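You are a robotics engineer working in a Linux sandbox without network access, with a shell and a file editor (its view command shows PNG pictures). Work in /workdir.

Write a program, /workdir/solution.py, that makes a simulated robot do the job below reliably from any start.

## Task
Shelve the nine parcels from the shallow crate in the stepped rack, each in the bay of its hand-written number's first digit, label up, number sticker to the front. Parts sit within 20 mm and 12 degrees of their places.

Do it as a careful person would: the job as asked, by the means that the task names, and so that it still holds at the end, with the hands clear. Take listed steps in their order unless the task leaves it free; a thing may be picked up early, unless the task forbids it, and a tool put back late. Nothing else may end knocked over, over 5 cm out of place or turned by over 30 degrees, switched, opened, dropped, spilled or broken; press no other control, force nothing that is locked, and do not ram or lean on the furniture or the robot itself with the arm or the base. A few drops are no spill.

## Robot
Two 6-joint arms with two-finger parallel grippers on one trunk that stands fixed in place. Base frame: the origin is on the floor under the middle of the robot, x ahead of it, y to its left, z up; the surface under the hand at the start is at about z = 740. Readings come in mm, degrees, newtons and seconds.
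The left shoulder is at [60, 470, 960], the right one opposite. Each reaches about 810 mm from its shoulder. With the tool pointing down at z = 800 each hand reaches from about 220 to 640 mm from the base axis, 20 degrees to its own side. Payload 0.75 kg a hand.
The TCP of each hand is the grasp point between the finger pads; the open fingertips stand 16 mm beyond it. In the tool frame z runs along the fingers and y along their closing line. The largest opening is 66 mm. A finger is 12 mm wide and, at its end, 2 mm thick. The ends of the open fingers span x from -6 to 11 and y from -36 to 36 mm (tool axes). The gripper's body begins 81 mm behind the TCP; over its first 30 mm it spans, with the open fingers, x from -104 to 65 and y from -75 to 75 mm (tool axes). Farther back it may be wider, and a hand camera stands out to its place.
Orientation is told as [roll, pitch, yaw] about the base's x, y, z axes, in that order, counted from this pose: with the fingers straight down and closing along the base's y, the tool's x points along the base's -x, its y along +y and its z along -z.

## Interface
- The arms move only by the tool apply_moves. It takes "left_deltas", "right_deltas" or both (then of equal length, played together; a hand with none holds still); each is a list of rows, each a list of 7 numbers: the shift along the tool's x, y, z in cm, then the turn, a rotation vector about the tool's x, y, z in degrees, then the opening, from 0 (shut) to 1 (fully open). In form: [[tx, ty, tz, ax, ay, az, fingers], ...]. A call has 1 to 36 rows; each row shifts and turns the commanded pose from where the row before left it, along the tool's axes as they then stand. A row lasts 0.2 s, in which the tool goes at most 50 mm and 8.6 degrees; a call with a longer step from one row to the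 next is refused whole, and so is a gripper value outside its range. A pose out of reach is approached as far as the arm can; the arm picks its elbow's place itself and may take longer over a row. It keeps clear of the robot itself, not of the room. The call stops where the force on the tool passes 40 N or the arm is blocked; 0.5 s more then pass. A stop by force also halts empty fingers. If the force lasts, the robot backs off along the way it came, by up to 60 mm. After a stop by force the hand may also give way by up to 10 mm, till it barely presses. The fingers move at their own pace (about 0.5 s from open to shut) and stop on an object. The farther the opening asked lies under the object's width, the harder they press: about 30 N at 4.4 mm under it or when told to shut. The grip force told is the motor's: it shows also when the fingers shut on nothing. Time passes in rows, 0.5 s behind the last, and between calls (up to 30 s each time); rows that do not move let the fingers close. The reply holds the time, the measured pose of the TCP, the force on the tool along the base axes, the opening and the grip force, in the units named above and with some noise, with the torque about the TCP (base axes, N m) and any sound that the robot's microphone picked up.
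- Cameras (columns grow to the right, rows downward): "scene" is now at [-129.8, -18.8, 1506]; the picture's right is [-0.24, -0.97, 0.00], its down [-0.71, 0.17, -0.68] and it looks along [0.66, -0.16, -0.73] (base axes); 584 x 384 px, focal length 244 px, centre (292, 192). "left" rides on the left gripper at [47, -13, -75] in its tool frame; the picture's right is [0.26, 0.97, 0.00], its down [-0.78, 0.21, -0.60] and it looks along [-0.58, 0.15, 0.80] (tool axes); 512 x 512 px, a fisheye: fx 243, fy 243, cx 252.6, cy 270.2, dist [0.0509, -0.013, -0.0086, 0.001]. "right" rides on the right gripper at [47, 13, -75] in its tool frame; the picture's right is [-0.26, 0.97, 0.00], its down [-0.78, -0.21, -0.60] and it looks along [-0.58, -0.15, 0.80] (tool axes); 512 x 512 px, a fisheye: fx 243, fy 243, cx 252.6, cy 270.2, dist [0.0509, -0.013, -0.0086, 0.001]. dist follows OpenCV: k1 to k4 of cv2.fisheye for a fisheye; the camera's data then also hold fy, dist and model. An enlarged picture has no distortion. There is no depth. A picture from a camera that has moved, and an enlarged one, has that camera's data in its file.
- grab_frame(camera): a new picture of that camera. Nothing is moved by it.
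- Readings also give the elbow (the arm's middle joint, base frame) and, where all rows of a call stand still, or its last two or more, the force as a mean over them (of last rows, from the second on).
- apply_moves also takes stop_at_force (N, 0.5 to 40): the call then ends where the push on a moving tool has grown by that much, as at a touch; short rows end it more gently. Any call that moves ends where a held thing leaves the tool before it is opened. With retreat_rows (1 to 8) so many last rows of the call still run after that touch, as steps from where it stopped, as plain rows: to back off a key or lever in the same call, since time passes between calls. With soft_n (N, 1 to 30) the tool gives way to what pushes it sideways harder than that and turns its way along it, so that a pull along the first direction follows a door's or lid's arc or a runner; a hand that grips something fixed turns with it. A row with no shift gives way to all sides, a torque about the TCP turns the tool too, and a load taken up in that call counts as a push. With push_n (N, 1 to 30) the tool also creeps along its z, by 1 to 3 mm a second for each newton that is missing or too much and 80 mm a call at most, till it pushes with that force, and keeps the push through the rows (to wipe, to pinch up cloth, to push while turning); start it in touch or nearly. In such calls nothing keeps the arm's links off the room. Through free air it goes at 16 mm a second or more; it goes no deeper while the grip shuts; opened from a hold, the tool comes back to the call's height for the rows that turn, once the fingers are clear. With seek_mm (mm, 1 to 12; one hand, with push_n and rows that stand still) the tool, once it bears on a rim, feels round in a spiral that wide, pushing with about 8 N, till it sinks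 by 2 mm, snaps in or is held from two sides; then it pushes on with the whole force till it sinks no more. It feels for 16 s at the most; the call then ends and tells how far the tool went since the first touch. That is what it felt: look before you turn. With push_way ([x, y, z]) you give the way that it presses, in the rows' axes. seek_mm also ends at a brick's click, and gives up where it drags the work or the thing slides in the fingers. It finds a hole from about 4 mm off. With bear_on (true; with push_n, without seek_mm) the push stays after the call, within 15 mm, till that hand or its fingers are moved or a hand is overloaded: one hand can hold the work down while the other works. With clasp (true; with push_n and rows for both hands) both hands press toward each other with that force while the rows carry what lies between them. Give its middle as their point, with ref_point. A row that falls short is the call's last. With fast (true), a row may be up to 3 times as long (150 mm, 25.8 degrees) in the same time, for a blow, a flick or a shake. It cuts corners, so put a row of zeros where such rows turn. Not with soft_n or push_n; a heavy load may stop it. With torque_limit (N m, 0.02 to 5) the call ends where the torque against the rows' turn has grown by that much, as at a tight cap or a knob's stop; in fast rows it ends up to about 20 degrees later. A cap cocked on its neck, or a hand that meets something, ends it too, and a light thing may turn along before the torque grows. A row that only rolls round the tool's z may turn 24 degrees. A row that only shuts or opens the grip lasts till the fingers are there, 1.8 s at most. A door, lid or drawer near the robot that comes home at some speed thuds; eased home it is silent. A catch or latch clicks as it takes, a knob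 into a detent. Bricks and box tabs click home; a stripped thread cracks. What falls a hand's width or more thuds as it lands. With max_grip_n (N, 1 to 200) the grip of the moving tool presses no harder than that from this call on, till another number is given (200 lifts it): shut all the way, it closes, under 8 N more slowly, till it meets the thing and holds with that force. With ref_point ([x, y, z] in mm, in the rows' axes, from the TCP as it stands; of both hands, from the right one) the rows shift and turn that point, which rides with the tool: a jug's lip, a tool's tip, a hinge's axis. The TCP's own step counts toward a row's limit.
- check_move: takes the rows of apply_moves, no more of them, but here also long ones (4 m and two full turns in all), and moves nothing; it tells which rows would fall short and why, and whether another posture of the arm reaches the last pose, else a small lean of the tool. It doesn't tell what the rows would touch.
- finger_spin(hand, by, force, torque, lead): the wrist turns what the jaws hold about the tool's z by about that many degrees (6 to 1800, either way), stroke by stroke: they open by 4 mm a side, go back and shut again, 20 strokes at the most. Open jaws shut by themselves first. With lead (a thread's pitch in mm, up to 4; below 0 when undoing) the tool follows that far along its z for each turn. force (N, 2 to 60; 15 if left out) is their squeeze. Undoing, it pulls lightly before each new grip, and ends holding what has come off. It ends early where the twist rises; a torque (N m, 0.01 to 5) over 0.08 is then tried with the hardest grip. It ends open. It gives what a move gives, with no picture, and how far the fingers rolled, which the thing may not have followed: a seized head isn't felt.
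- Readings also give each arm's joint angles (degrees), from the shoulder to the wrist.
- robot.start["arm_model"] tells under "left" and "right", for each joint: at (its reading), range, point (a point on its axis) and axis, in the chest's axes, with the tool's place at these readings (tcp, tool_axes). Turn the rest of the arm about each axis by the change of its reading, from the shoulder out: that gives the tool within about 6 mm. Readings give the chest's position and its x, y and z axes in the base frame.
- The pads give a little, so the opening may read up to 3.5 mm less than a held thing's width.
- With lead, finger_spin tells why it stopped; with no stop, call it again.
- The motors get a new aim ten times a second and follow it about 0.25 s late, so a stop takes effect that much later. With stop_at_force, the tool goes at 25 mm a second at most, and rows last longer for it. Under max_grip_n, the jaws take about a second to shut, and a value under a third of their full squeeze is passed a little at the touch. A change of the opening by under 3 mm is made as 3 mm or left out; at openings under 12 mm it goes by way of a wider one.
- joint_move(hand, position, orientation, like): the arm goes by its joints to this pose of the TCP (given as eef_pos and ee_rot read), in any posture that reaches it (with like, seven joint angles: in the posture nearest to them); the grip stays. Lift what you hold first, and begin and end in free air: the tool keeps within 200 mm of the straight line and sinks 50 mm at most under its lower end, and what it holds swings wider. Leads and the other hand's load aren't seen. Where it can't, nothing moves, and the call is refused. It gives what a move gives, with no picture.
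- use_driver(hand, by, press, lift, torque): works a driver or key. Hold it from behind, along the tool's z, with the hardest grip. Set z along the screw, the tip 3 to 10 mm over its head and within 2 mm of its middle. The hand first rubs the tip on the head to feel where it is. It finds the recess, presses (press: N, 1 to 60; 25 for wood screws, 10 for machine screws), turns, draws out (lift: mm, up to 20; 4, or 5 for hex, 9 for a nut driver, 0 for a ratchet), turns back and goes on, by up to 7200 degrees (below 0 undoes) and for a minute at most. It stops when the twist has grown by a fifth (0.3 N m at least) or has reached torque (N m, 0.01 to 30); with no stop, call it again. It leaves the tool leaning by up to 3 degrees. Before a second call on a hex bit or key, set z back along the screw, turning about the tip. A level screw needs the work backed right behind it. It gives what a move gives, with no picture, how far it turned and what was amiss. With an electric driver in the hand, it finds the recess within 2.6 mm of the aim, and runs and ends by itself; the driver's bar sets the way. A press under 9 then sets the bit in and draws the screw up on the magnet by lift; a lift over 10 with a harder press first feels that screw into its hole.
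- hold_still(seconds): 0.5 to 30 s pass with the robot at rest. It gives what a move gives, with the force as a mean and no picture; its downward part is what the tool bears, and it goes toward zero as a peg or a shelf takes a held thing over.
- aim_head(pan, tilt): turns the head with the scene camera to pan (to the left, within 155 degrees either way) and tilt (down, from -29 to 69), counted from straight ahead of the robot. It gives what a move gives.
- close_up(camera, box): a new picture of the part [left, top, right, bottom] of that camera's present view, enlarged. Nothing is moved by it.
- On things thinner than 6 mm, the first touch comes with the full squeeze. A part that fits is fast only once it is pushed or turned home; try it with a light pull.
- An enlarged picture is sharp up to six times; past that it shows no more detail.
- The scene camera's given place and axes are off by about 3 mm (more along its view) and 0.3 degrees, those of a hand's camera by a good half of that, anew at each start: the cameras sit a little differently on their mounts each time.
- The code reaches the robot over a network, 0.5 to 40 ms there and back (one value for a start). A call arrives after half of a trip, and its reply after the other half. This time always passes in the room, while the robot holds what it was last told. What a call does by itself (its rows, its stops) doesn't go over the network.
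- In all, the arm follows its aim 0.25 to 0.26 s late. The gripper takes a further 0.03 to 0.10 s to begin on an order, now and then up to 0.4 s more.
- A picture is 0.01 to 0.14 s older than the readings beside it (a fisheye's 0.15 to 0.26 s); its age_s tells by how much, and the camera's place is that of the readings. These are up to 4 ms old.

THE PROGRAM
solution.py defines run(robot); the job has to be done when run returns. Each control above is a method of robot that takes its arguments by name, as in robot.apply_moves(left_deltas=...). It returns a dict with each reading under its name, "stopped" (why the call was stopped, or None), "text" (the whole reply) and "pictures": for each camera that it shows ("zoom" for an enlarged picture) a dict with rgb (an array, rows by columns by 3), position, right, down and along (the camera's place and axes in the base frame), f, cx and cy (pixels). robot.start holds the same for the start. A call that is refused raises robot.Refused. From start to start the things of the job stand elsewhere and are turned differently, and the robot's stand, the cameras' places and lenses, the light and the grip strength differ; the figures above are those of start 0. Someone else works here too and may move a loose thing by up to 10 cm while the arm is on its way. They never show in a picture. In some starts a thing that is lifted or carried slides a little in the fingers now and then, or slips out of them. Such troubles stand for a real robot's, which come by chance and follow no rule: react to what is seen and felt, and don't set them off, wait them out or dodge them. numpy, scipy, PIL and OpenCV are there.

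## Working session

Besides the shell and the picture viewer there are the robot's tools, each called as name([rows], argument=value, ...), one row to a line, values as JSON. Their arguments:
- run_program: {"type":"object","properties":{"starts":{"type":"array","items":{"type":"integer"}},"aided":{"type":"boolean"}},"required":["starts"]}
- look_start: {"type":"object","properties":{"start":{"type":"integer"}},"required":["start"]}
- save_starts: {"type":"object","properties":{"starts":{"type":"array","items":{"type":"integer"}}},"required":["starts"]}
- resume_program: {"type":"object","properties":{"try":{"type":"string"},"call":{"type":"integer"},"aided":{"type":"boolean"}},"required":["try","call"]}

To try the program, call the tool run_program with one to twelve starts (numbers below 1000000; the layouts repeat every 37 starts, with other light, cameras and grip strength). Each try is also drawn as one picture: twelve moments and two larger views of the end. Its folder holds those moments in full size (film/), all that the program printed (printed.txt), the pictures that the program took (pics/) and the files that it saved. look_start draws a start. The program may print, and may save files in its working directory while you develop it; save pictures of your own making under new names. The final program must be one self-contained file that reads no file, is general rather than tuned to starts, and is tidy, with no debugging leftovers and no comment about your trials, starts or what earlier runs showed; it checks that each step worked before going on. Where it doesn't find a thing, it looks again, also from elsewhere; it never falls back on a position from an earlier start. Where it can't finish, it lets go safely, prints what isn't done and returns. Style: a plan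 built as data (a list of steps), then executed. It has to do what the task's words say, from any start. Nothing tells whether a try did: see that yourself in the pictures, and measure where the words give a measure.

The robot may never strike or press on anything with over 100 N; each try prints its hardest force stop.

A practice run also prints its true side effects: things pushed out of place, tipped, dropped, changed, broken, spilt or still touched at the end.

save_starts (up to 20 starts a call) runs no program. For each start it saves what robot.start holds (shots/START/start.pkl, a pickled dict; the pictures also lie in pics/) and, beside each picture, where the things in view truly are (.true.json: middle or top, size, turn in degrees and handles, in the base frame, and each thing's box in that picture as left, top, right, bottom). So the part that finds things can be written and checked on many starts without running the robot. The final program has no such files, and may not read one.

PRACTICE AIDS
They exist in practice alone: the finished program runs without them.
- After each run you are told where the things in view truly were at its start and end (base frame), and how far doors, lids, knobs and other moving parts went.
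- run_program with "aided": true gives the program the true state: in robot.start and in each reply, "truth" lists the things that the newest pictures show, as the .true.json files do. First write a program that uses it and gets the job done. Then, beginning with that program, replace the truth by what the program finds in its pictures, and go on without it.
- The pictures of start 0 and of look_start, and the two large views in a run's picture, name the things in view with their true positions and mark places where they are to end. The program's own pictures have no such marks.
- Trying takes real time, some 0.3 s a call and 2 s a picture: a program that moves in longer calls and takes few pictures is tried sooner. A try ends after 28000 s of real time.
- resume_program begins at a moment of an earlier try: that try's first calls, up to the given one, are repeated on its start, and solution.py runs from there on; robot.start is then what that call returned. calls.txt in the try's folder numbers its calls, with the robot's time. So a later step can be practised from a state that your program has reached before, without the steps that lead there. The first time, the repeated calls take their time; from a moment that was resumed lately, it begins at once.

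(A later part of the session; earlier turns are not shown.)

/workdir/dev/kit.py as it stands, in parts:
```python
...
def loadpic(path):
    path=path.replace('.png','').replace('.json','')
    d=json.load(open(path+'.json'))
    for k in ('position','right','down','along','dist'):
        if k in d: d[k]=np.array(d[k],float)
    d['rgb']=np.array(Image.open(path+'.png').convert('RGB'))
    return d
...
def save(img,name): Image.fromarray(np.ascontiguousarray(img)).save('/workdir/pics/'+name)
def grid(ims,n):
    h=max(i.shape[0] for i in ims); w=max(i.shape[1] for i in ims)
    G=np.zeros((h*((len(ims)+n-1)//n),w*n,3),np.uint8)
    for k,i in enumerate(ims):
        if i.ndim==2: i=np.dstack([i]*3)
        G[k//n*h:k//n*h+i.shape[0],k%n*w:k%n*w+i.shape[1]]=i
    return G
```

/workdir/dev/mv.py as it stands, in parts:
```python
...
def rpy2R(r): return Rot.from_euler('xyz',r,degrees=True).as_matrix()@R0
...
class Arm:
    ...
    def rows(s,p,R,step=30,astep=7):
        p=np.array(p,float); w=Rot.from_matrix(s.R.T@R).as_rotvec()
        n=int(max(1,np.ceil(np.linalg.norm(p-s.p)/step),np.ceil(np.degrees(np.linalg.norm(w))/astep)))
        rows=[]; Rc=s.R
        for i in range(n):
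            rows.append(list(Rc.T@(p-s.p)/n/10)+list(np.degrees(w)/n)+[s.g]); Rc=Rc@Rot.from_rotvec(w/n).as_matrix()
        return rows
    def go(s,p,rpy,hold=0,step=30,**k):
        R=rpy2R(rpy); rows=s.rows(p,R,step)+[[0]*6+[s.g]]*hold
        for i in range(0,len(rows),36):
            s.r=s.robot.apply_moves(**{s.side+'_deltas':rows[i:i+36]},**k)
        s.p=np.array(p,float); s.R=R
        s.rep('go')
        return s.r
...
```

View /workdir/pics/m1.png

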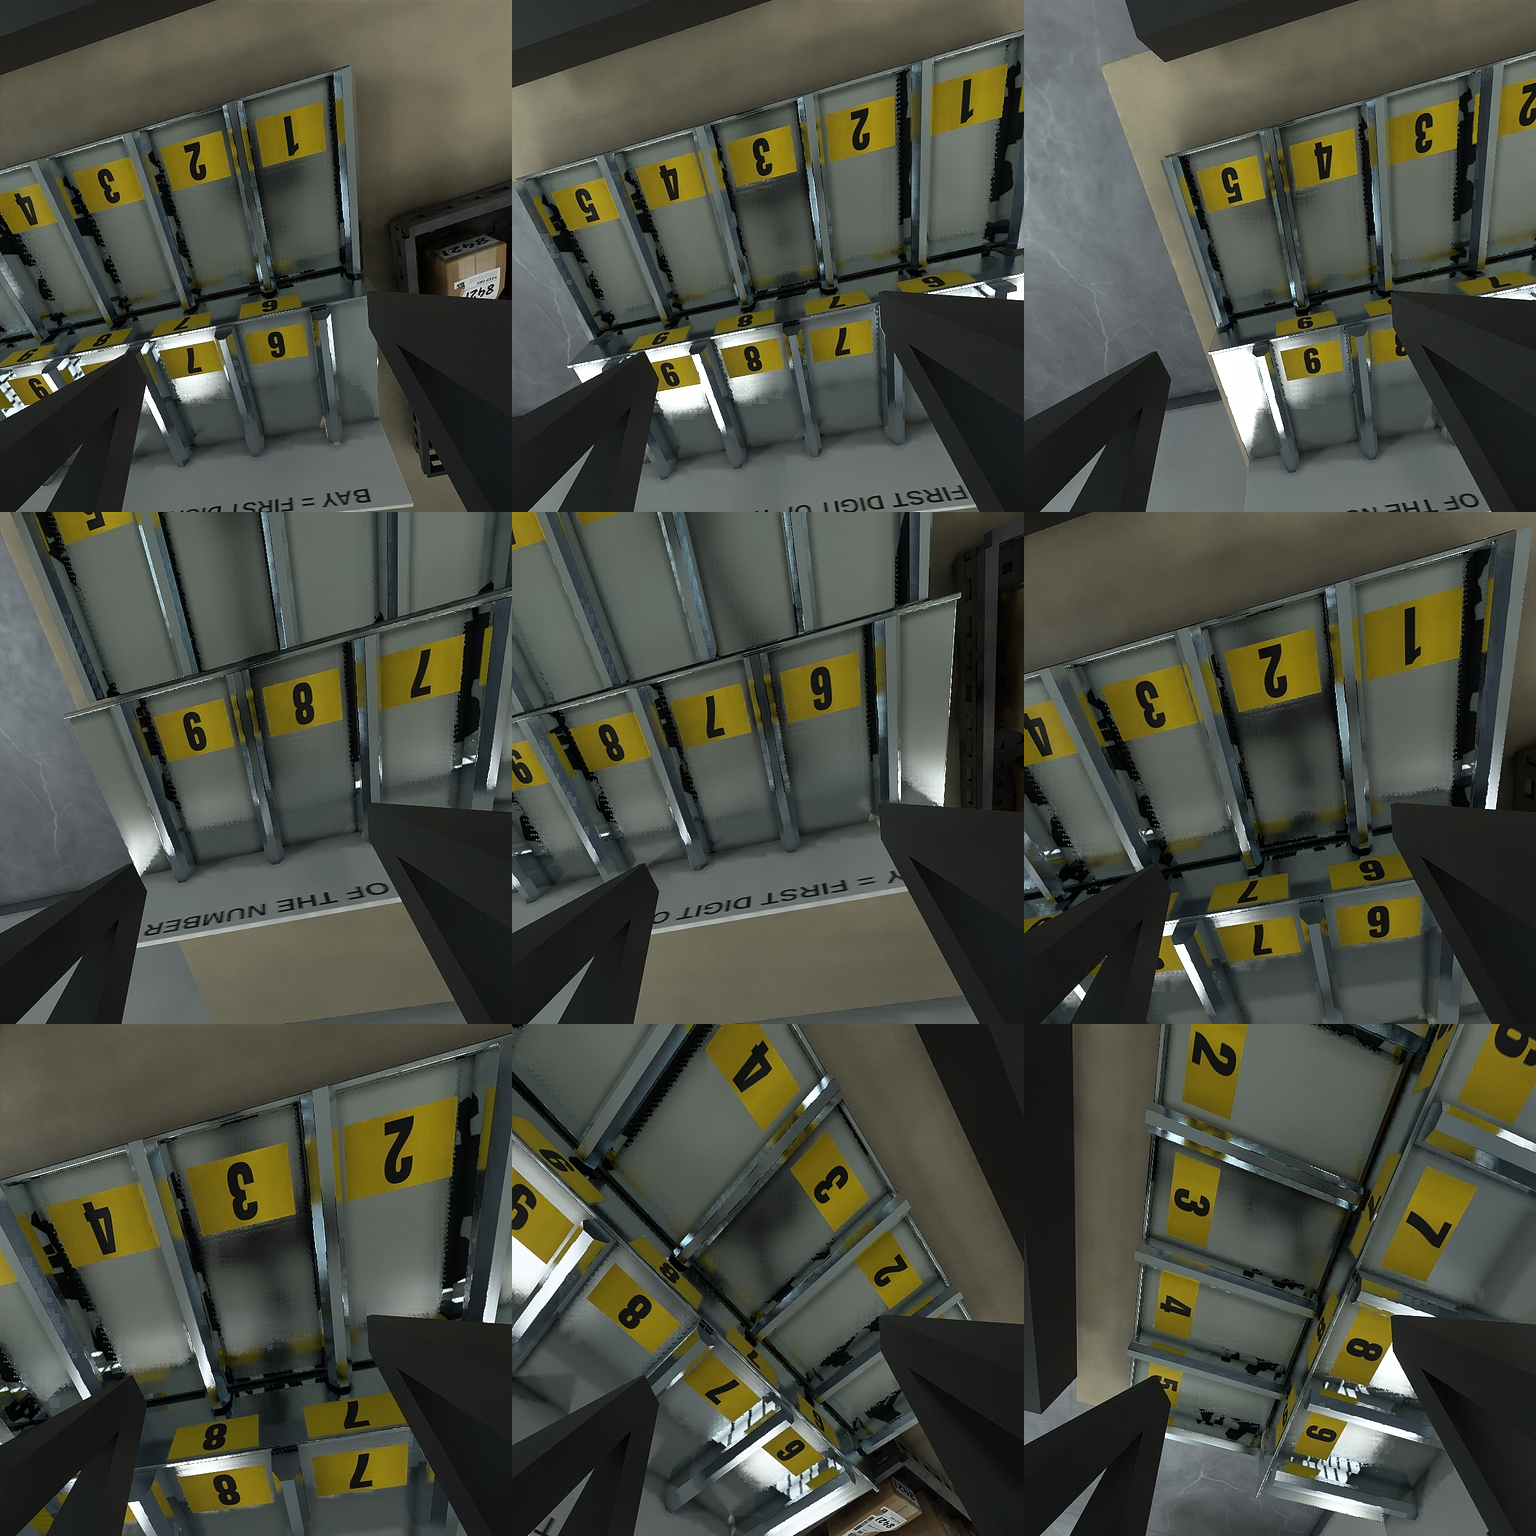

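```bash
cd /workdir; cat dev/mv.py > solution.py; cat >> solution.py <<'EOF'
def px(p,X):
    c=np.stack([p['right'],p['down'],p['along']])@(np.array(X)-p['position']); return p['f']*c[0]/c[2]+p['cx'],p['f']*c[1]/c[2]+p['cy']
def zoom(robot,S,X,w):
    u,v=px(S,X); h=w*384/584
    return robot.close_up(camera='scene',box=[u-w/2,v-h/2,u+w/2,v+h/2])
def run(robot):
    A=Arm(robot,'right'); L=Arm(robot,'left')
    L.go([300,450,1080],[0,0,0])
    r=robot.aim_head(pan=-20,tilt=40)
    S=robot.grab_frame(camera='scene')['pictures']['scene']
    for p,o in [([300,-150,1100],[0,0,0]),([300,-150,1100],[0,0,70]),([300,-150,1100],[0,0,160]),([350,-150,1100],[-40,0,-20]),([300,-130,1100],[0,-45,70])]:
        A.go(p,o,hold=2)
        zoom(robot,S,np.array(p)+[0,0,70],190)
    for p,o in [([250,-100,1050],[0,0,0]),([150,-50,1000],[0,0,0]),([150,-150,1000],[0,0,0]),([100,-50,1050],[0,0,0])]:
        A.go(p,o,hold=2)
        robot.grab_frame(camera='right')
    A.go([150,-50,960],[0,0,0],hold=2)
    for z in (900,860,840,820,800,780):
        r=robot.check_move(right_deltas=A.rows([150,-50,z],rpy2R([0,0,0]),step=1000)); print(z,r['text'])
    A.g=0.5
    A.go([150,-50,800],[0,0,0],stop_at_force=10)
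    print(A.r['text'])
EOF
```

```text
(no output)
```

run_program(starts=[18])

```text
start 18: the program ran to its end; ended at 38 s after 29 calls; force stops 0; side effects: none; picture: runs/006_start18/film.png
truly, at the start (base frame, mm): small parcel middle [634.0, 207.0, 776.0], turned -92.0 degrees; small parcel middle [492.0, 175.0, 784.0], turned 91.0 degrees; small parcel middle [636.0, 395.0, 774.0], turned -91.0 degrees; small parcel middle [494.0, 416.0, 780.0], turned -92.0 degrees; small parcel middle [633.0, 113.0, 778.0], turned 91.0 degrees; small parcel middle [493.0, 336.0, 786.0], turned -91.0 degrees; small parcel middle [635.0, 301.0, 782.0], turned 88.0 degrees; small parcel middle [491.0, 94.0, 775.0], turned -89.0 degrees; small parcel middle [492.0, 255.0, 773.0], turned -91.0 degrees; stepped parcel rack middle [466.0, -225.0, 842.0], turned -90.0 degrees; shallow parcel crate middle [563.0, 255.0, 769.0], turned -91.0 degrees; battery cover middle [330.0, 545.0, 748.0], turned -3.0 degrees; battery cover middle [420.0, 545.0, 748.0], turned 3.0 degrees
truly, at the end (base frame, mm): small parcel middle [634.0, 207.0, 776.0], turned -92.0 degrees; small parcel middle [492.0, 175.0, 784.0], turned 91.0 degrees; small parcel middle [636.0, 395.0, 774.0], turned -91.0 degrees; small parcel middle [494.0, 416.0, 780.0], turned -92.0 degrees; small parcel middle [633.0, 113.0, 778.0], turned 91.0 degrees; small parcel middle [493.0, 336.0, 786.0], turned -91.0 degrees; small parcel middle [635.0, 301.0, 782.0], turned 88.0 degrees; small parcel middle [491.0, 94.0, 775.0], turned -89.0 degrees; small parcel middle [492.0, 255.0, 773.0], turned -91.0 degrees; battery cover middle [330.0, 545.0, 748.0], turned -3.0 degrees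; battery cover middle [420.0, 545.0, 748.0], turned 3.0 degrees; handheld scanner middle [381.0, 650.0, 751.0], turned -93.0 degrees; battery cover middle [510.0, 545.0, 748.0], turned 1.0 degrees; stepped parcel rack middle [466.0, -225.0, 842.0], turned -90.0 degrees
 99.8, -16.6] 66.0 0.1 None []
go 12.0 cmd [ 300. -150. 1100.] [  0.   0. 160.] got [300.5, -150.2, 1095.4] [0.5, -0.5, 159.7] F [4.2, 6.4, 2.6] q [52.9, 9.1, 0.0, 71.7, 0.3, 99.9, -106.8] 66.0 0.1 None []
go 15.9 cmd [ 350. -150. 1100.] [-40.   0. -20.] got [330.0, -151.5, 1100.1] [-28.3, 17.9, 44.7] F [-5.8, -10.5, -4.7] q [60.3, 28.9, 0.0, 46.9, -28.2, 125.6, -1.2] 66.0 0.0 None []
go 20.3 cmd [ 300. -130. 1100.] [  0. -45.  70.] got [292.8, -186.5, 1119.4] [28.8, -52.9, 110.2] F [0.5, 0.3, 1.7] q [26.6, 11.0, 0.0, 82.4, 53.5, 111.6, -88.8] 66.0 0.0 None []
go 23.6 cmd [ 250. -100. 1050.] [0. 0. 0.] got [229.4, -218.9, 1088.6] [17.1, 12.5, 64.1] F [-2.2, -2.2, -2.0] q [47.6, -0.5, 0.0, 87.8, 13.6, 109.1, -12.0] 66.0 0.0 None []
go 25.6 cmd [ 150.  -50. 1000.] [0. 0. 0.] got [129.3, -284.3, 1077.6] [16.7, 12.5, 63.8] F [3.0, 4.3, 2.6] q [54.8, -22.2, 0.0, 111.4, 15.1, 105.3, -5.0] 66.0 0.1 None []
go 27.3 cmd [ 150. -150. 1000.] [0. 0. 0.] got [207.4, -332.9, 1050.9] [17.1, 12.3, 64.0] F [-2.9, -1.5, -1.0] q [34.1, -17.9, 0.0, 112.9, 9.1, 103.9, -27.3] 66.0 0.0 None []
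go 29.3 cmd [ 100.  -50. 1050.] [0. 0. 0.] got [121.7, -328.4, 1134.5] [16.9, 12.8, 63.7] F [1.0, 0.0, -4.3] q [49.3, -28.1, 0.0, 105.0, 15.1, 119.0, -7.1] 66.0 0.0 None []
go 31.0 cmd [150. -50. 960.] [0. 0. 0.] got [112.4, -288.8, 1043.8] [16.5, 11.8, 63.8] F [0.3, -0.8, 4.0] q [57.8, -24.9, 0.0, 119.9, 15.4, 98.3, -3.9] 66.0 0.0 None []
900 every row is in reach
860 every row is in reach
840 every row is in reach
820 every row is in reach
800 every row is in reach
780 every row is in reach
go 38.0 cmd [150. -50. 800.] [0. 0. 0.] got [58.6, -298.5, 894.6] [16.6, 11.9, 63.7] F [0.9, 0.9, 3.6] q [69.7, -19.9, 0.0, 146.8, 19.8, 64.5, -2.6] 33.0 0.1 None []
clock: 38.0
left_eef_pos: [302.8, 450.6, 1080.5]
left_ee_rot: [-0.2, 0.0, 0.0]
left_force: [5.2, -1.6, 2.8]
left_moment: [0.07, 0.04, 0.02]
left_finger_gap: 66.0
left_grip_force: 0.1
left_joint angles: [4.4, -21.7, 0.0, 108.0, 0.2, 93.7, 4.4]
left_elbow: [5.0, 474.1, 1261.0]
right_eef_pos: [58.6, -298.5, 894.6]
right_ee_rot: [16.6, 11.9, 63.7]
right_force: [0.9, 0.9, 3.6]
right_moment: [-0.17, 0.02, 0.1]
right_finger_gap: 33.0
right_grip_force: 0.1
right_joint angles: [69.7, -19.9, 0.0, 146.8, 19.8, 64.5, -2.6]
right_elbow: [44.1, -513.1, 1261.9]
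right joints allow a turn about the tool's z of: [170.0, -170.0]
chest position: [-0.3, -0.2, 960.1]
chest axes: [[1.0, 0.0, 0.0], [0.0, 1.0, 0.0], [0.0, 0.0, 1.0]]
head pan, tilt: [-20.1, 39.9]
```

```bash
cd /workdir; ls runs/006_start18/pics/*.png | xargs -n1 basename | tr '\n' ' '; cd dev; python3 -c "
from kit import *
fs=sorted(glob.glob('../runs/006_start18/pics/*_zoom.png'))[:4]+glob.glob('../runs/005_start0/pics/04[12]_zoom.png')
save(grid([loadpic(f)['rgb'] for f in fs],3),'m1.png')"
```

```text
000_left.png 000_right.png 000_scene.png 003_scene.png 005_zoom.png 007_zoom.png 010_zoom.png 012_zoom.png 015_zoom.png 017_right.png 020_right.png 022_right.png 024_right.png 
```

View /workdir/pics/m1.png

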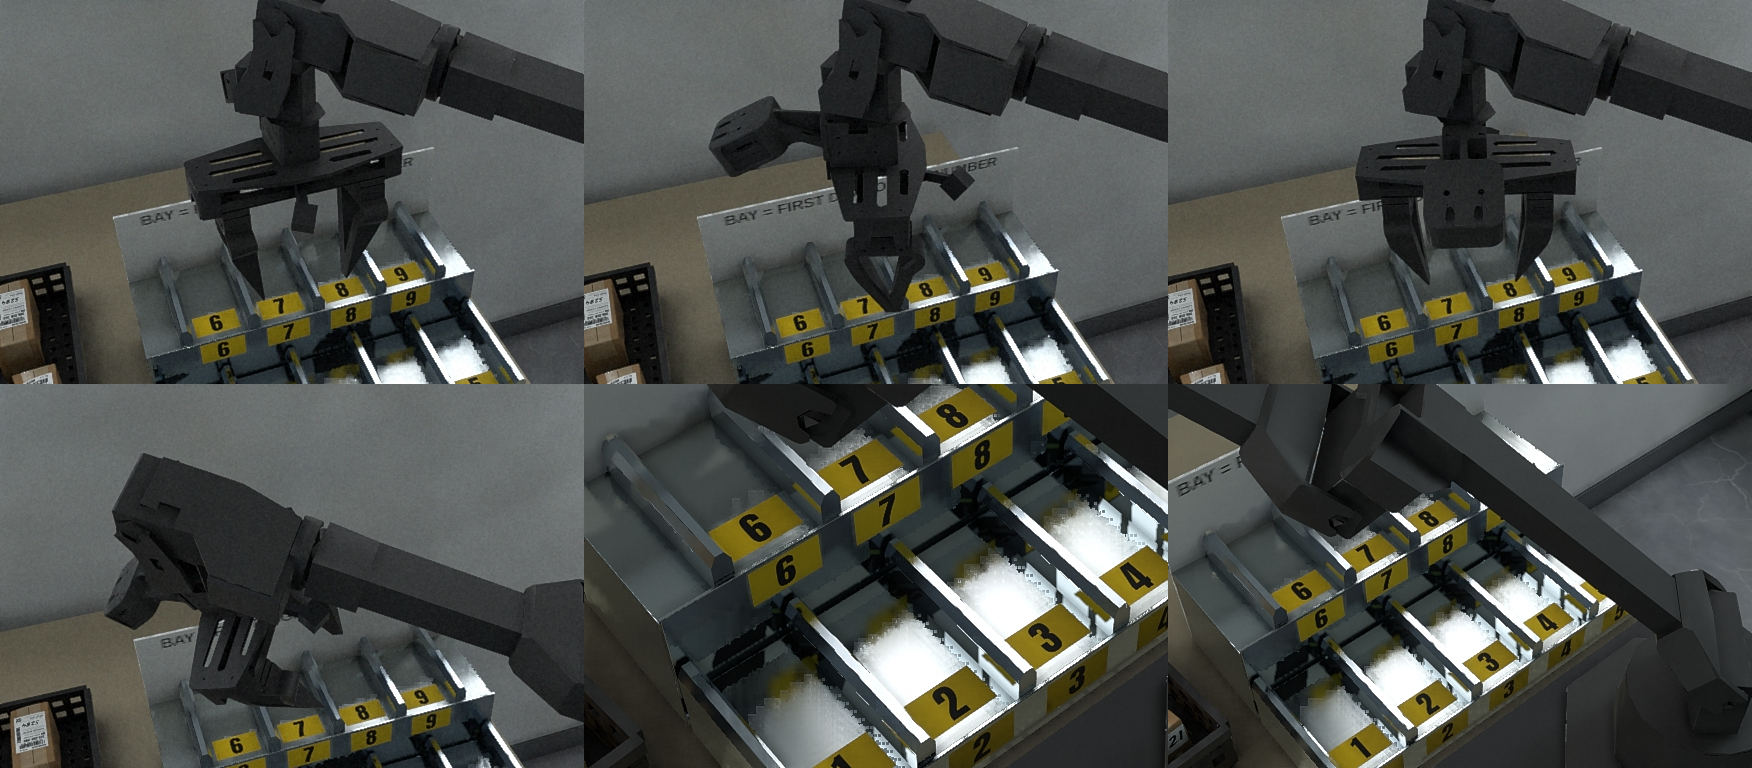

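```bash
cd /workdir; cat dev/mv.py > solution.py; cat >> solution.py <<'EOF'
def px(p,X):
    c=np.stack([p['right'],p['down'],p['along']])@(np.array(X)-p['position']); return p['f']*c[0]/c[2]+p['cx'],p['f']*c[1]/c[2]+p['cy']
def zoom(robot,S,X,mm):
    u,v=px(S,X); w=mm*S['f']/((np.array(X)-S['position'])@S['along']); h=w*384/584
    return robot.close_up(camera='scene',box=[u-w/2,v-h/2,u+w/2,v+h/2])
def run(robot):
    Arm.rep=lambda s,t:None
    A=Arm(robot,'right'); L=Arm(robot,'left')
    T=robot.start['truth']
    c=np.array([t for t in T if 'crate' in t['name']][0]['centre']); k=np.array([t for t in T if 'rack' in t['name']][0]['centre'])
    L.go([280,600,1100],[0,0,0]); A.go([280,-700,1100],[0,0,0])
    robot.aim_head(pan=float(np.degrees(np.arctan2(c[1],c[0]+130))),tilt=50)
    S=robot.grab_frame(camera='scene')['pictures']['scene']
    zoom(robot,S,c,560)
    zoom(robot,S,c+[0,100,30],330); zoom(robot,S,c+[0,-100,30],330)
    robot.aim_head(pan=float(np.degrees(np.arctan2(k[1],k[0]+130))),tilt=48)
    S=robot.grab_frame(camera='scene')['pictures']['scene']
    zoom(robot,S,k-[0,0,20],560)
    A.go([k[0]-60,k[1],1050],[0,0,0],hold=2); robot.grab_frame(camera='right')
    A.go([200,-200,1050],[0,0,0],hold=2); robot.grab_frame(camera='right')
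    A.go([150,-50,1050],[0,0,0],hold=2); robot.grab_frame(camera='right')
EOF
```

```text
(no output)
```

run_program(starts=[0,3,5,18,23,29,41,1000], aided=true)

```text
start 0: the program ran to its end; ended at 19 s after 16 calls; force stops 0; side effects: none; picture: runs/007_start0/film.png
truly, at the start (base frame, mm): small parcel middle [547.0, -5.0, 776.0], turned -86.0 degrees; small parcel middle [410.0, -53.0, 784.0], turned 97.0 degrees; small parcel middle [528.0, 182.0, 774.0], turned -84.0 degrees; small parcel middle [385.0, 187.0, 780.0], turned -86.0 degrees; small parcel middle [557.0, -99.0, 778.0], turned 97.0 degrees; small parcel middle [393.0, 107.0, 786.0], turned -84.0 degrees; small parcel middle [538.0, 88.0, 782.0], turned 94.0 degrees; small parcel middle [418.0, -133.0, 775.0], turned -83.0 degrees; small parcel middle [401.0, 27.0, 773.0], turned -84.0 degrees; stepped parcel rack middle [366.0, -425.0, 842.0], turned -90.0 degrees; shallow parcel crate middle [472.0, 34.0, 769.0], turned -84.0 degrees; battery cover middle [320.0, 345.0, 748.0], turned 3.0 degrees; battery cover middle [230.0, 345.0, 748.0], turned -3.0 degrees; battery cover middle [410.0, 345.0, 748.0], turned 1.0 degrees
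truly, at the end (base frame, mm): small parcel middle [547.0, -5.0, 776.0], turned -86.0 degrees; small parcel middle [410.0, -53.0, 784.0], turned 97.0 degrees; small parcel middle [528.0, 182.0, 774.0], turned -84.0 degrees; small parcel middle [385.0, 187.0, 780.0], turned -86.0 degrees; small parcel middle [557.0, -99.0, 778.0], turned 97.0 degrees; small parcel middle [393.0, 107.0, 786.0], turned -84.0 degrees; small parcel middle [538.0, 88.0, 782.0], turned 94.0 degrees; small parcel middle [418.0, -133.0, 775.0], turned -83.0 degrees; small parcel middle [401.0, 27.0, 773.0], turned -84.0 degrees; handheld scanner middle [281.0, 645.0, 751.0], turned -92.0 degrees; handheld scanner middle [281.0, 548.0, 751.0], turned -89.0 degrees; handheld scanner middle [281.0, 742.0, 751.0], turned -87.0 degrees; handheld scanner middle [281.0, 450.0, 751.0], turned -93.0 degrees; charging dock middle [445.0, 595.0, 761.0], turned -90.0 degrees; battery cover middle [320.0, 345.0, 748.0], turned 3.0 degrees; battery cover middle [230.0, 345.0, 748.0], turned -3.0 degrees

start 3: the program ran to its end; ended at 20 s after 16 calls; force stops 0; side effects: none; picture: runs/007_start3/film.png
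truly, at the start (base frame, mm): small parcel middle [515.0, 209.0, 776.0], turned -94.0 degrees; small parcel middle [372.0, 180.0, 784.0], turned 89.0 degrees; small parcel middle [522.0, 397.0, 774.0], turned -92.0 degrees; small parcel middle [381.0, 422.0, 780.0], turned -94.0 degrees; small parcel middle [512.0, 115.0, 778.0], turned 89.0 degrees; small parcel middle [378.0, 341.0, 786.0], turned -92.0 degrees; small parcel middle [519.0, 303.0, 782.0], turned 86.0 degrees; small parcel middle [369.0, 100.0, 775.0], turned -91.0 degrees; small parcel middle [375.0, 261.0, 773.0], turned -92.0 degrees; stepped parcel rack middle [465.0, -225.0, 842.0], turned -90.0 degrees; shallow parcel crate middle [446.0, 258.0, 769.0], turned -92.0 degrees; battery cover middle [420.0, 545.0, 748.0], turned 3.0 degrees; battery cover middle [330.0, 545.0, 748.0], turned -3.0 degrees; battery cover middle [510.0, 545.0, 748.0], turned 1.0 degrees; handheld scanner middle [381.0, 650.0, 751.0], turned -93.0 degrees; battery cover middle [600.0, 545.0, 748.0], turned -1.0 degrees
truly, at the end (base frame, mm): small parcel middle [515.0, 209.0, 776.0], turned -94.0 degrees; small parcel middle [372.0, 180.0, 784.0], turned 89.0 degrees; small parcel middle [522.0, 397.0, 774.0], turned -92.0 degrees; small parcel middle [381.0, 422.0, 780.0], turned -94.0 degrees; small parcel middle [512.0, 115.0, 778.0], turned 89.0 degrees; small parcel middle [378.0, 341.0, 786.0], turned -92.0 degrees; small parcel middle [519.0, 303.0, 782.0], turned 86.0 degrees; small parcel middle [369.0, 100.0, 775.0], turned -91.0 degrees; small parcel middle [375.0, 261.0, 773.0], turned -92.0 degrees; battery cover middle [330.0, 545.0, 748.0], turned -3.0 degrees; handheld scanner middle [381.0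, 650.0, 751.0], turned -93.0 degrees; battery cover middle [420.0, 545.0, 748.0], turned 3.0 degrees; handheld scanner middle [381.0, 748.0, 751.0], turned -89.0 degrees; battery cover middle [510.0, 545.0, 748.0], turned 1.0 degrees; handheld scanner middle [381.0, 845.0, 751.0], turned -92.0 degrees

start 5: the program ran to its end; ended at 19 s after 16 calls; force stops 0; side effects: none; picture: runs/007_start5/film.png
truly, at the start (base frame, mm): small parcel middle [451.0, 135.0, 776.0], turned -88.0 degrees; small parcel middle [311.0, 93.0, 784.0], turned 95.0 degrees; small parcel middle [439.0, 322.0, 774.0], turned -86.0 degrees; small parcel middle [296.0, 334.0, 780.0], turned -88.0 degrees; small parcel middle [456.0, 41.0, 778.0], turned 95.0 degrees; small parcel middle [301.0, 253.0, 786.0], turned -86.0 degrees; small parcel middle [445.0, 229.0, 782.0], turned 92.0 degrees; small parcel middle [316.0, 12.0, 775.0], turned -85.0 degrees; small parcel middle [306.0, 173.0, 773.0], turned -86.0 degrees; stepped parcel rack middle [365.0, -275.0, 842.0], turned -90.0 degrees; shallow parcel crate middle [377.0, 177.0, 769.0], turned -86.0 degrees
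truly, at the end (base frame, mm): small parcel middle [451.0, 135.0, 776.0], turned -88.0 degrees; small parcel middle [311.0, 93.0, 784.0], turned 95.0 degrees; small parcel middle [439.0, 322.0, 774.0], turned -86.0 degrees; small parcel middle [296.0, 334.0, 780.0], turned -88.0 degrees; small parcel middle [456.0, 41.0, 778.0], turned 95.0 degrees; small parcel middle [301.0, 253.0, 786.0], turned -86.0 degrees; small parcel middle [445.0, 229.0, 782.0], turned 92.0 degrees; small parcel middle [316.0, 12.0, 775.0], turned -85.0 degrees; small parcel middle [306.0, 173.0, 773.0], turned -86.0 degrees; handheld scanner middle [281.0, 600.0, 751.0], turned -93.0 degrees; handheld scanner middle [281.0, 698.0, 751.0], turned -89.0 degrees; battery cover middle [320.0, 495.0, 748.0], turned 3.0 degrees; battery cover middle [230.0, 495.0, 748.0], turned -3.0 degrees; battery cover middle [410.0, 495.0, 748.0], turned 1.0 degrees; handheld scanner middle [281.0, 795.0, 751.0], turned -92.0 degrees; stepped parcel rack middle [365.0, -275.0, 842.0], turned -90.0 degrees

start 18: the program ran to its end; ended at 20 s after 16 calls; force stops 0; side effects: none; picture: runs/007_start18/film.png
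truly, at the start (base frame, mm): small parcel middle [634.0, 207.0, 776.0], turned -92.0 degrees; small parcel middle [492.0, 175.0, 784.0], turned 91.0 degrees; small parcel middle [636.0, 395.0, 774.0], turned -91.0 degrees; small parcel middle [494.0, 416.0, 780.0], turned -92.0 degrees; small parcel middle [633.0, 113.0, 778.0], turned 91.0 degrees; small parcel middle [493.0, 336.0, 786.0], turned -91.0 degrees; small parcel middle [635.0, 301.0, 782.0], turned 88.0 degrees; small parcel middle [491.0, 94.0, 775.0], turned -89.0 degrees; small parcel middle [492.0, 255.0, 773.0], turned -91.0 degrees; stepped parcel rack middle [466.0, -225.0, 842.0], turned -90.0 degrees; shallow parcel crate middle [563.0, 255.0, 769.0], turned -91.0 degrees; battery cover middle [330.0, 545.0, 748.0], turned -3.0 degrees; battery cover middle [420.0, 545.0, 748.0], turned 3.0 degrees
truly, at the end (base frame, mm): small parcel middle [634.0, 207.0, 776.0], turned -92.0 degrees; small parcel middle [492.0, 175.0, 784.0], turned 91.0 degrees; small parcel middle [636.0, 395.0, 774.0], turned -91.0 degrees; small parcel middle [494.0, 416.0, 780.0], turned -92.0 degrees; small parcel middle [633.0, 113.0, 778.0], turned 91.0 degrees; small parcel middle [493.0, 336.0, 786.0], turned -91.0 degrees; small parcel middle [635.0, 301.0, 782.0], turned 88.0 degrees; small parcel middle [491.0, 94.0, 775.0], turned -89.0 degrees; small parcel middle [492.0, 255.0, 773.0], turned -91.0 degrees; battery cover middle [330.0, 545.0, 748.0], turned -3.0 degrees; handheld scanner middle [381.0, 650.0, 751.0], turned -93.0 degrees; battery cover middle [420.0, 545.0, 748.0], turned 3.0 degrees; handheld scanner middle [381.0, 748.0, 751.0], turned -89.0 degrees; battery cover middle [510.0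, 545.0, 748.0], turned 1.0 degrees; handheld scanner middle [381.0, 845.0, 751.0], turned -92.0 degrees; stepped parcel rack middle [466.0, -225.0, 842.0], turned -90.0 degrees

start 23: the program ran to its end; ended at 20 s after 16 calls; force stops 0; side effects: none; picture: runs/007_start23/film.png
truly, at the start (base frame, mm): small parcel middle [581.0, 189.0, 776.0], turned -86.0 degrees; small parcel middle [442.0, 143.0, 784.0], turned 97.0 degrees; small parcel middle [564.0, 376.0, 774.0], turned -85.0 degrees; small parcel middle [421.0, 384.0, 780.0], turned -86.0 degrees; small parcel middle [589.0, 96.0, 778.0], turned 97.0 degrees; small parcel middle [428.0, 303.0, 786.0], turned -85.0 degrees; small parcel middle [572.0, 283.0, 782.0], turned 94.0 degrees; small parcel middle [449.0, 63.0, 775.0], turned -83.0 degrees; small parcel middle [435.0, 223.0, 773.0], turned -85.0 degrees; stepped parcel rack middle [515.0, -225.0, 842.0], turned -90.0 degrees; shallow parcel crate middle [506.0, 230.0, 769.0], turned -85.0 degrees; battery cover middle [380.0, 545.0, 748.0], turned -3.0 degrees; battery cover middle [470.0, 545.0, 748.0], turned 3.0 degrees
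truly, at the end (base frame, mm): small parcel middle [581.0, 189.0, 776.0], turned -86.0 degrees; small parcel middle [442.0, 143.0, 784.0], turned 97.0 degrees; small parcel middle [564.0, 376.0, 774.0], turned -85.0 degrees; small parcel middle [421.0, 384.0, 780.0], turned -86.0 degrees; small parcel middle [589.0, 96.0, 778.0], turned 97.0 degrees; small parcel middle [428.0, 303.0, 786.0], turned -85.0 degrees; small parcel middle [572.0, 283.0, 782.0], turned 94.0 degrees; small parcel middle [449.0, 63.0, 775.0], turned -83.0 degrees; small parcel middle [435.0, 223.0, 773.0], turned -85.0 degrees; battery cover middle [380.0, 545.0, 748.0], turned -3.0 degrees; handheld scanner middle [431.0, 650.0, 751.0], turned -93.0 degrees; battery cover middle [470.0, 545.0, 748.0], turned 3.0 degrees; handheld scanner middle [431.0, 748.0, 751.0], turned -89.0 degrees

start 29: the program ran to its end; ended at 19 s after 16 calls; force stops 0; side effects: none; picture: runs/007_start29/film.png
truly, at the start (base frame, mm): small parcel middle [456.0, 183.0, 776.0], turned -104.0 degrees; small parcel middle [310.0, 180.0, 784.0], turned 79.0 degrees; small parcel middle [496.0, 367.0, 774.0], turned -102.0 degrees; small parcel middle [361.0, 417.0, 780.0], turned -104.0 degrees; small parcel middle [437.0, 91.0, 778.0], turned 79.0 degrees; small parcel middle [344.0, 338.0, 786.0], turned -102.0 degrees; small parcel middle [476.0, 275.0, 782.0], turned 76.0 degrees; small parcel middle [293.0, 102.0, 775.0], turned -101.0 degrees; small parcel middle [327.0, 259.0, 773.0], turned -102.0 degrees; stepped parcel rack middle [366.0, -225.0, 842.0], turned -90.0 degrees; shallow parcel crate middle [397.0, 244.0, 769.0], turned -102.0 degrees; battery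 cover middle [410.0, 545.0, 748.0], turned 1.0 degrees; battery cover middle [320.0, 545.0, 748.0], turned 3.0 degrees; battery cover middle [500.0, 545.0, 748.0], turned -1.0 degrees; battery cover middle [230.0, 545.0, 748.0], turned -3.0 degrees
truly, at the end (base frame, mm): small parcel middle [456.0, 183.0, 776.0], turned -104.0 degrees; small parcel middle [310.0, 180.0, 784.0], turned 79.0 degrees; small parcel middle [496.0, 367.0, 774.0], turned -102.0 degrees; small parcel middle [361.0, 417.0, 780.0], turned -104.0 degrees; small parcel middle [437.0, 91.0, 778.0], turned 79.0 degrees; small parcel middle [344.0, 338.0, 786.0], turned -102.0 degrees; small parcel middle [476.0, 275.0, 782.0], turned 76.0 degrees; small parcel middle [293.0, 102.0, 775.0], turned -101.0 degrees; small parcel middle [327.0, 259.0, 773.0], turned -102.0 degrees; battery cover middle [320.0, 545.0, 748.0], turned 3.0 degrees; battery cover middle [230.0, 545.0, 748.0], turned -3.0 degrees; handheld scanner middle [281.0, 650.0, 751.0], turned -93.0 degrees; battery cover middle [410.0, 545.0, 748.0], turned 1.0 degrees; handheld scanner middle [281.0, 748.0, 751.0], turned -89.0 degrees; stepped parcel rack middle [366.0, -225.0, 842.0], turned -90.0 degrees; battery cover middle [500.0, 545.0, 748.0], turned -1.0 degrees

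start 41: the program ran to its end; ended at 20 s after 16 calls; force stops 0; side effects: none; picture: runs/007_start41/film.png
truly, at the start (base frame, mm): small parcel middle [555.0, -29.0, 776.0], turned -93.0 degrees; small parcel middle [412.0, -60.0, 784.0], turned 90.0 degrees; small parcel middle [558.0, 159.0, 774.0], turned -91.0 degrees; small parcel middle [417.0, 182.0, 780.0], turned -93.0 degrees; small parcel middle [553.0, -123.0, 778.0], turned 90.0 degrees; small parcel middle [415.0, 101.0, 786.0], turned -91.0 degrees; small parcel middle [557.0, 65.0, 782.0], turned 87.0 degrees; small parcel middle [411.0, -140.0, 775.0], turned -90.0 degrees; small parcel middle [414.0, 21.0, 773.0], turned -91.0 degrees; stepped parcel rack middle [465.0, -425.0, 842.0], turned -90.0 degrees; shallow parcel crate middle [485.0, 19.0, 769.0], turned -91.0 degrees; battery cover middle [330.0, 345.0, 748.0], turned -3.0 degrees; battery cover middle [420.0, 345.0, 748.0], turned 3.0 degrees
truly, at the end (base frame, mm): small parcel middle [555.0, -29.0, 776.0], turned -93.0 degrees; small parcel middle [412.0, -60.0, 784.0], turned 90.0 degrees; small parcel middle [558.0, 159.0, 774.0], turned -91.0 degrees; small parcel middle [417.0, 182.0, 780.0], turned -93.0 degrees; small parcel middle [553.0, -123.0, 778.0], turned 90.0 degrees; small parcel middle [415.0, 101.0, 786.0], turned -91.0 degrees; small parcel middle [557.0, 65.0, 782.0], turned 87.0 degrees; small parcel middle [411.0, -140.0, 775.0], turned -90.0 degrees; small parcel middle [414.0, 21.0, 773.0], turned -91.0 degrees; handheld scanner middle [381.0, 548.0, 751.0], turned -89.0 degrees; handheld scanner middle [381.0, 645.0, 751.0], turned -92.0 degrees; handheld scanner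 middle [381.0, 450.0, 751.0], turned -93.0 degrees; handheld scanner middle [381.0, 742.0, 751.0], turned -87.0 degrees; battery cover middle [330.0, 345.0, 748.0], turned -3.0 degrees; charging dock middle [545.0, 595.0, 761.0], turned -90.0 degrees; battery cover middle [420.0, 345.0, 748.0], turned 3.0 degrees

start 1000: the program ran to its end; ended at 19 s after 16 calls; force stops 0; side effects: none; picture: runs/007_start1000/film.png
truly, at the start (base frame, mm): small parcel middle [534.0, 16.0, 776.0], turned -90.0 degrees; small parcel middle [393.0, -21.0, 784.0], turned 93.0 degrees; small parcel middle [528.0, 204.0, 774.0], turned -88.0 degrees; small parcel middle [386.0, 220.0, 780.0], turned -90.0 degrees; small parcel middle [537.0, -78.0, 778.0], turned 93.0 degrees; small parcel middle [388.0, 140.0, 786.0], turned -88.0 degrees; small parcel middle [531.0, 110.0, 782.0], turned 90.0 degrees; small parcel middle [395.0, -102.0, 775.0], turned -87.0 degrees; small parcel middle [391.0, 59.0, 773.0], turned -88.0 degrees; stepped parcel rack middle [415.0, -375.0, 842.0], turned -90.0 degrees; shallow parcel crate middle [462.0, 61.0, 769.0], turned -88.0 degrees
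truly, at the end (base frame, mm): small parcel middle [534.0, 16.0, 776.0], turned -90.0 degrees; small parcel middle [393.0, -21.0, 784.0], turned 93.0 degrees; small parcel middle [528.0, 204.0, 774.0], turned -88.0 degrees; small parcel middle [386.0, 220.0, 780.0], turned -90.0 degrees; small parcel middle [537.0, -78.0, 778.0], turned 93.0 degrees; small parcel middle [388.0, 140.0, 786.0], turned -88.0 degrees; small parcel middle [531.0, 110.0, 782.0], turned 90.0 degrees; small parcel middle [395.0, -102.0, 775.0], turned -87.0 degrees; small parcel middle [391.0, 59.0, 773.0], turned -88.0 degrees; handheld scanner middle [331.0, 598.0, 751.0], turned -89.0 degrees; handheld scanner middle [331.0, 695.0, 751.0], turned -92.0 degrees; handheld scanner middle [331.0, 500.0, 751.0], turned -93.0 degrees; battery cover middle [280.0, 395.0, 748.0], turned -3.0 degrees; handheld scanner middle [331.0, 792.0, 751.0], turned -87.0 degrees; battery cover middle [370.0, 395.0, 748.0], turned 3.0 degrees; charging dock middle [495.0, 645.0, 761.0], turned -90.0 degrees
```

```bash
cd /workdir; ls runs/007_start0/pics/*.png | xargs -n1 basename | tr '\n' ' '; cd dev; python3 -c "
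from kit import *
ims=[]
for s in [3,5,18,23,41,1000]:
    fs=sorted(glob.glob(f'../runs/007_start{s}/pics/*_zoom.png'))
    ims.append(loadpic(fs[0])['rgb'])
save(grid(ims,3),'m1.png')
ims=[]
for s in [3,5]:
    fs=sorted(glob.glob(f'../runs/007_start{s}/pics/*_right.png'))
    ims+=[loadpic(f)['rgb'] for f in fs[1:]]
save(grid(ims,3),'m2.png')
"
```

```text
000_left.png 000_right.png 000_scene.png 005_scene.png 006_zoom.png 007_zoom.png 008_zoom.png 010_scene.png 011_zoom.png 013_right.png 016_right.png 018_right.png 
```

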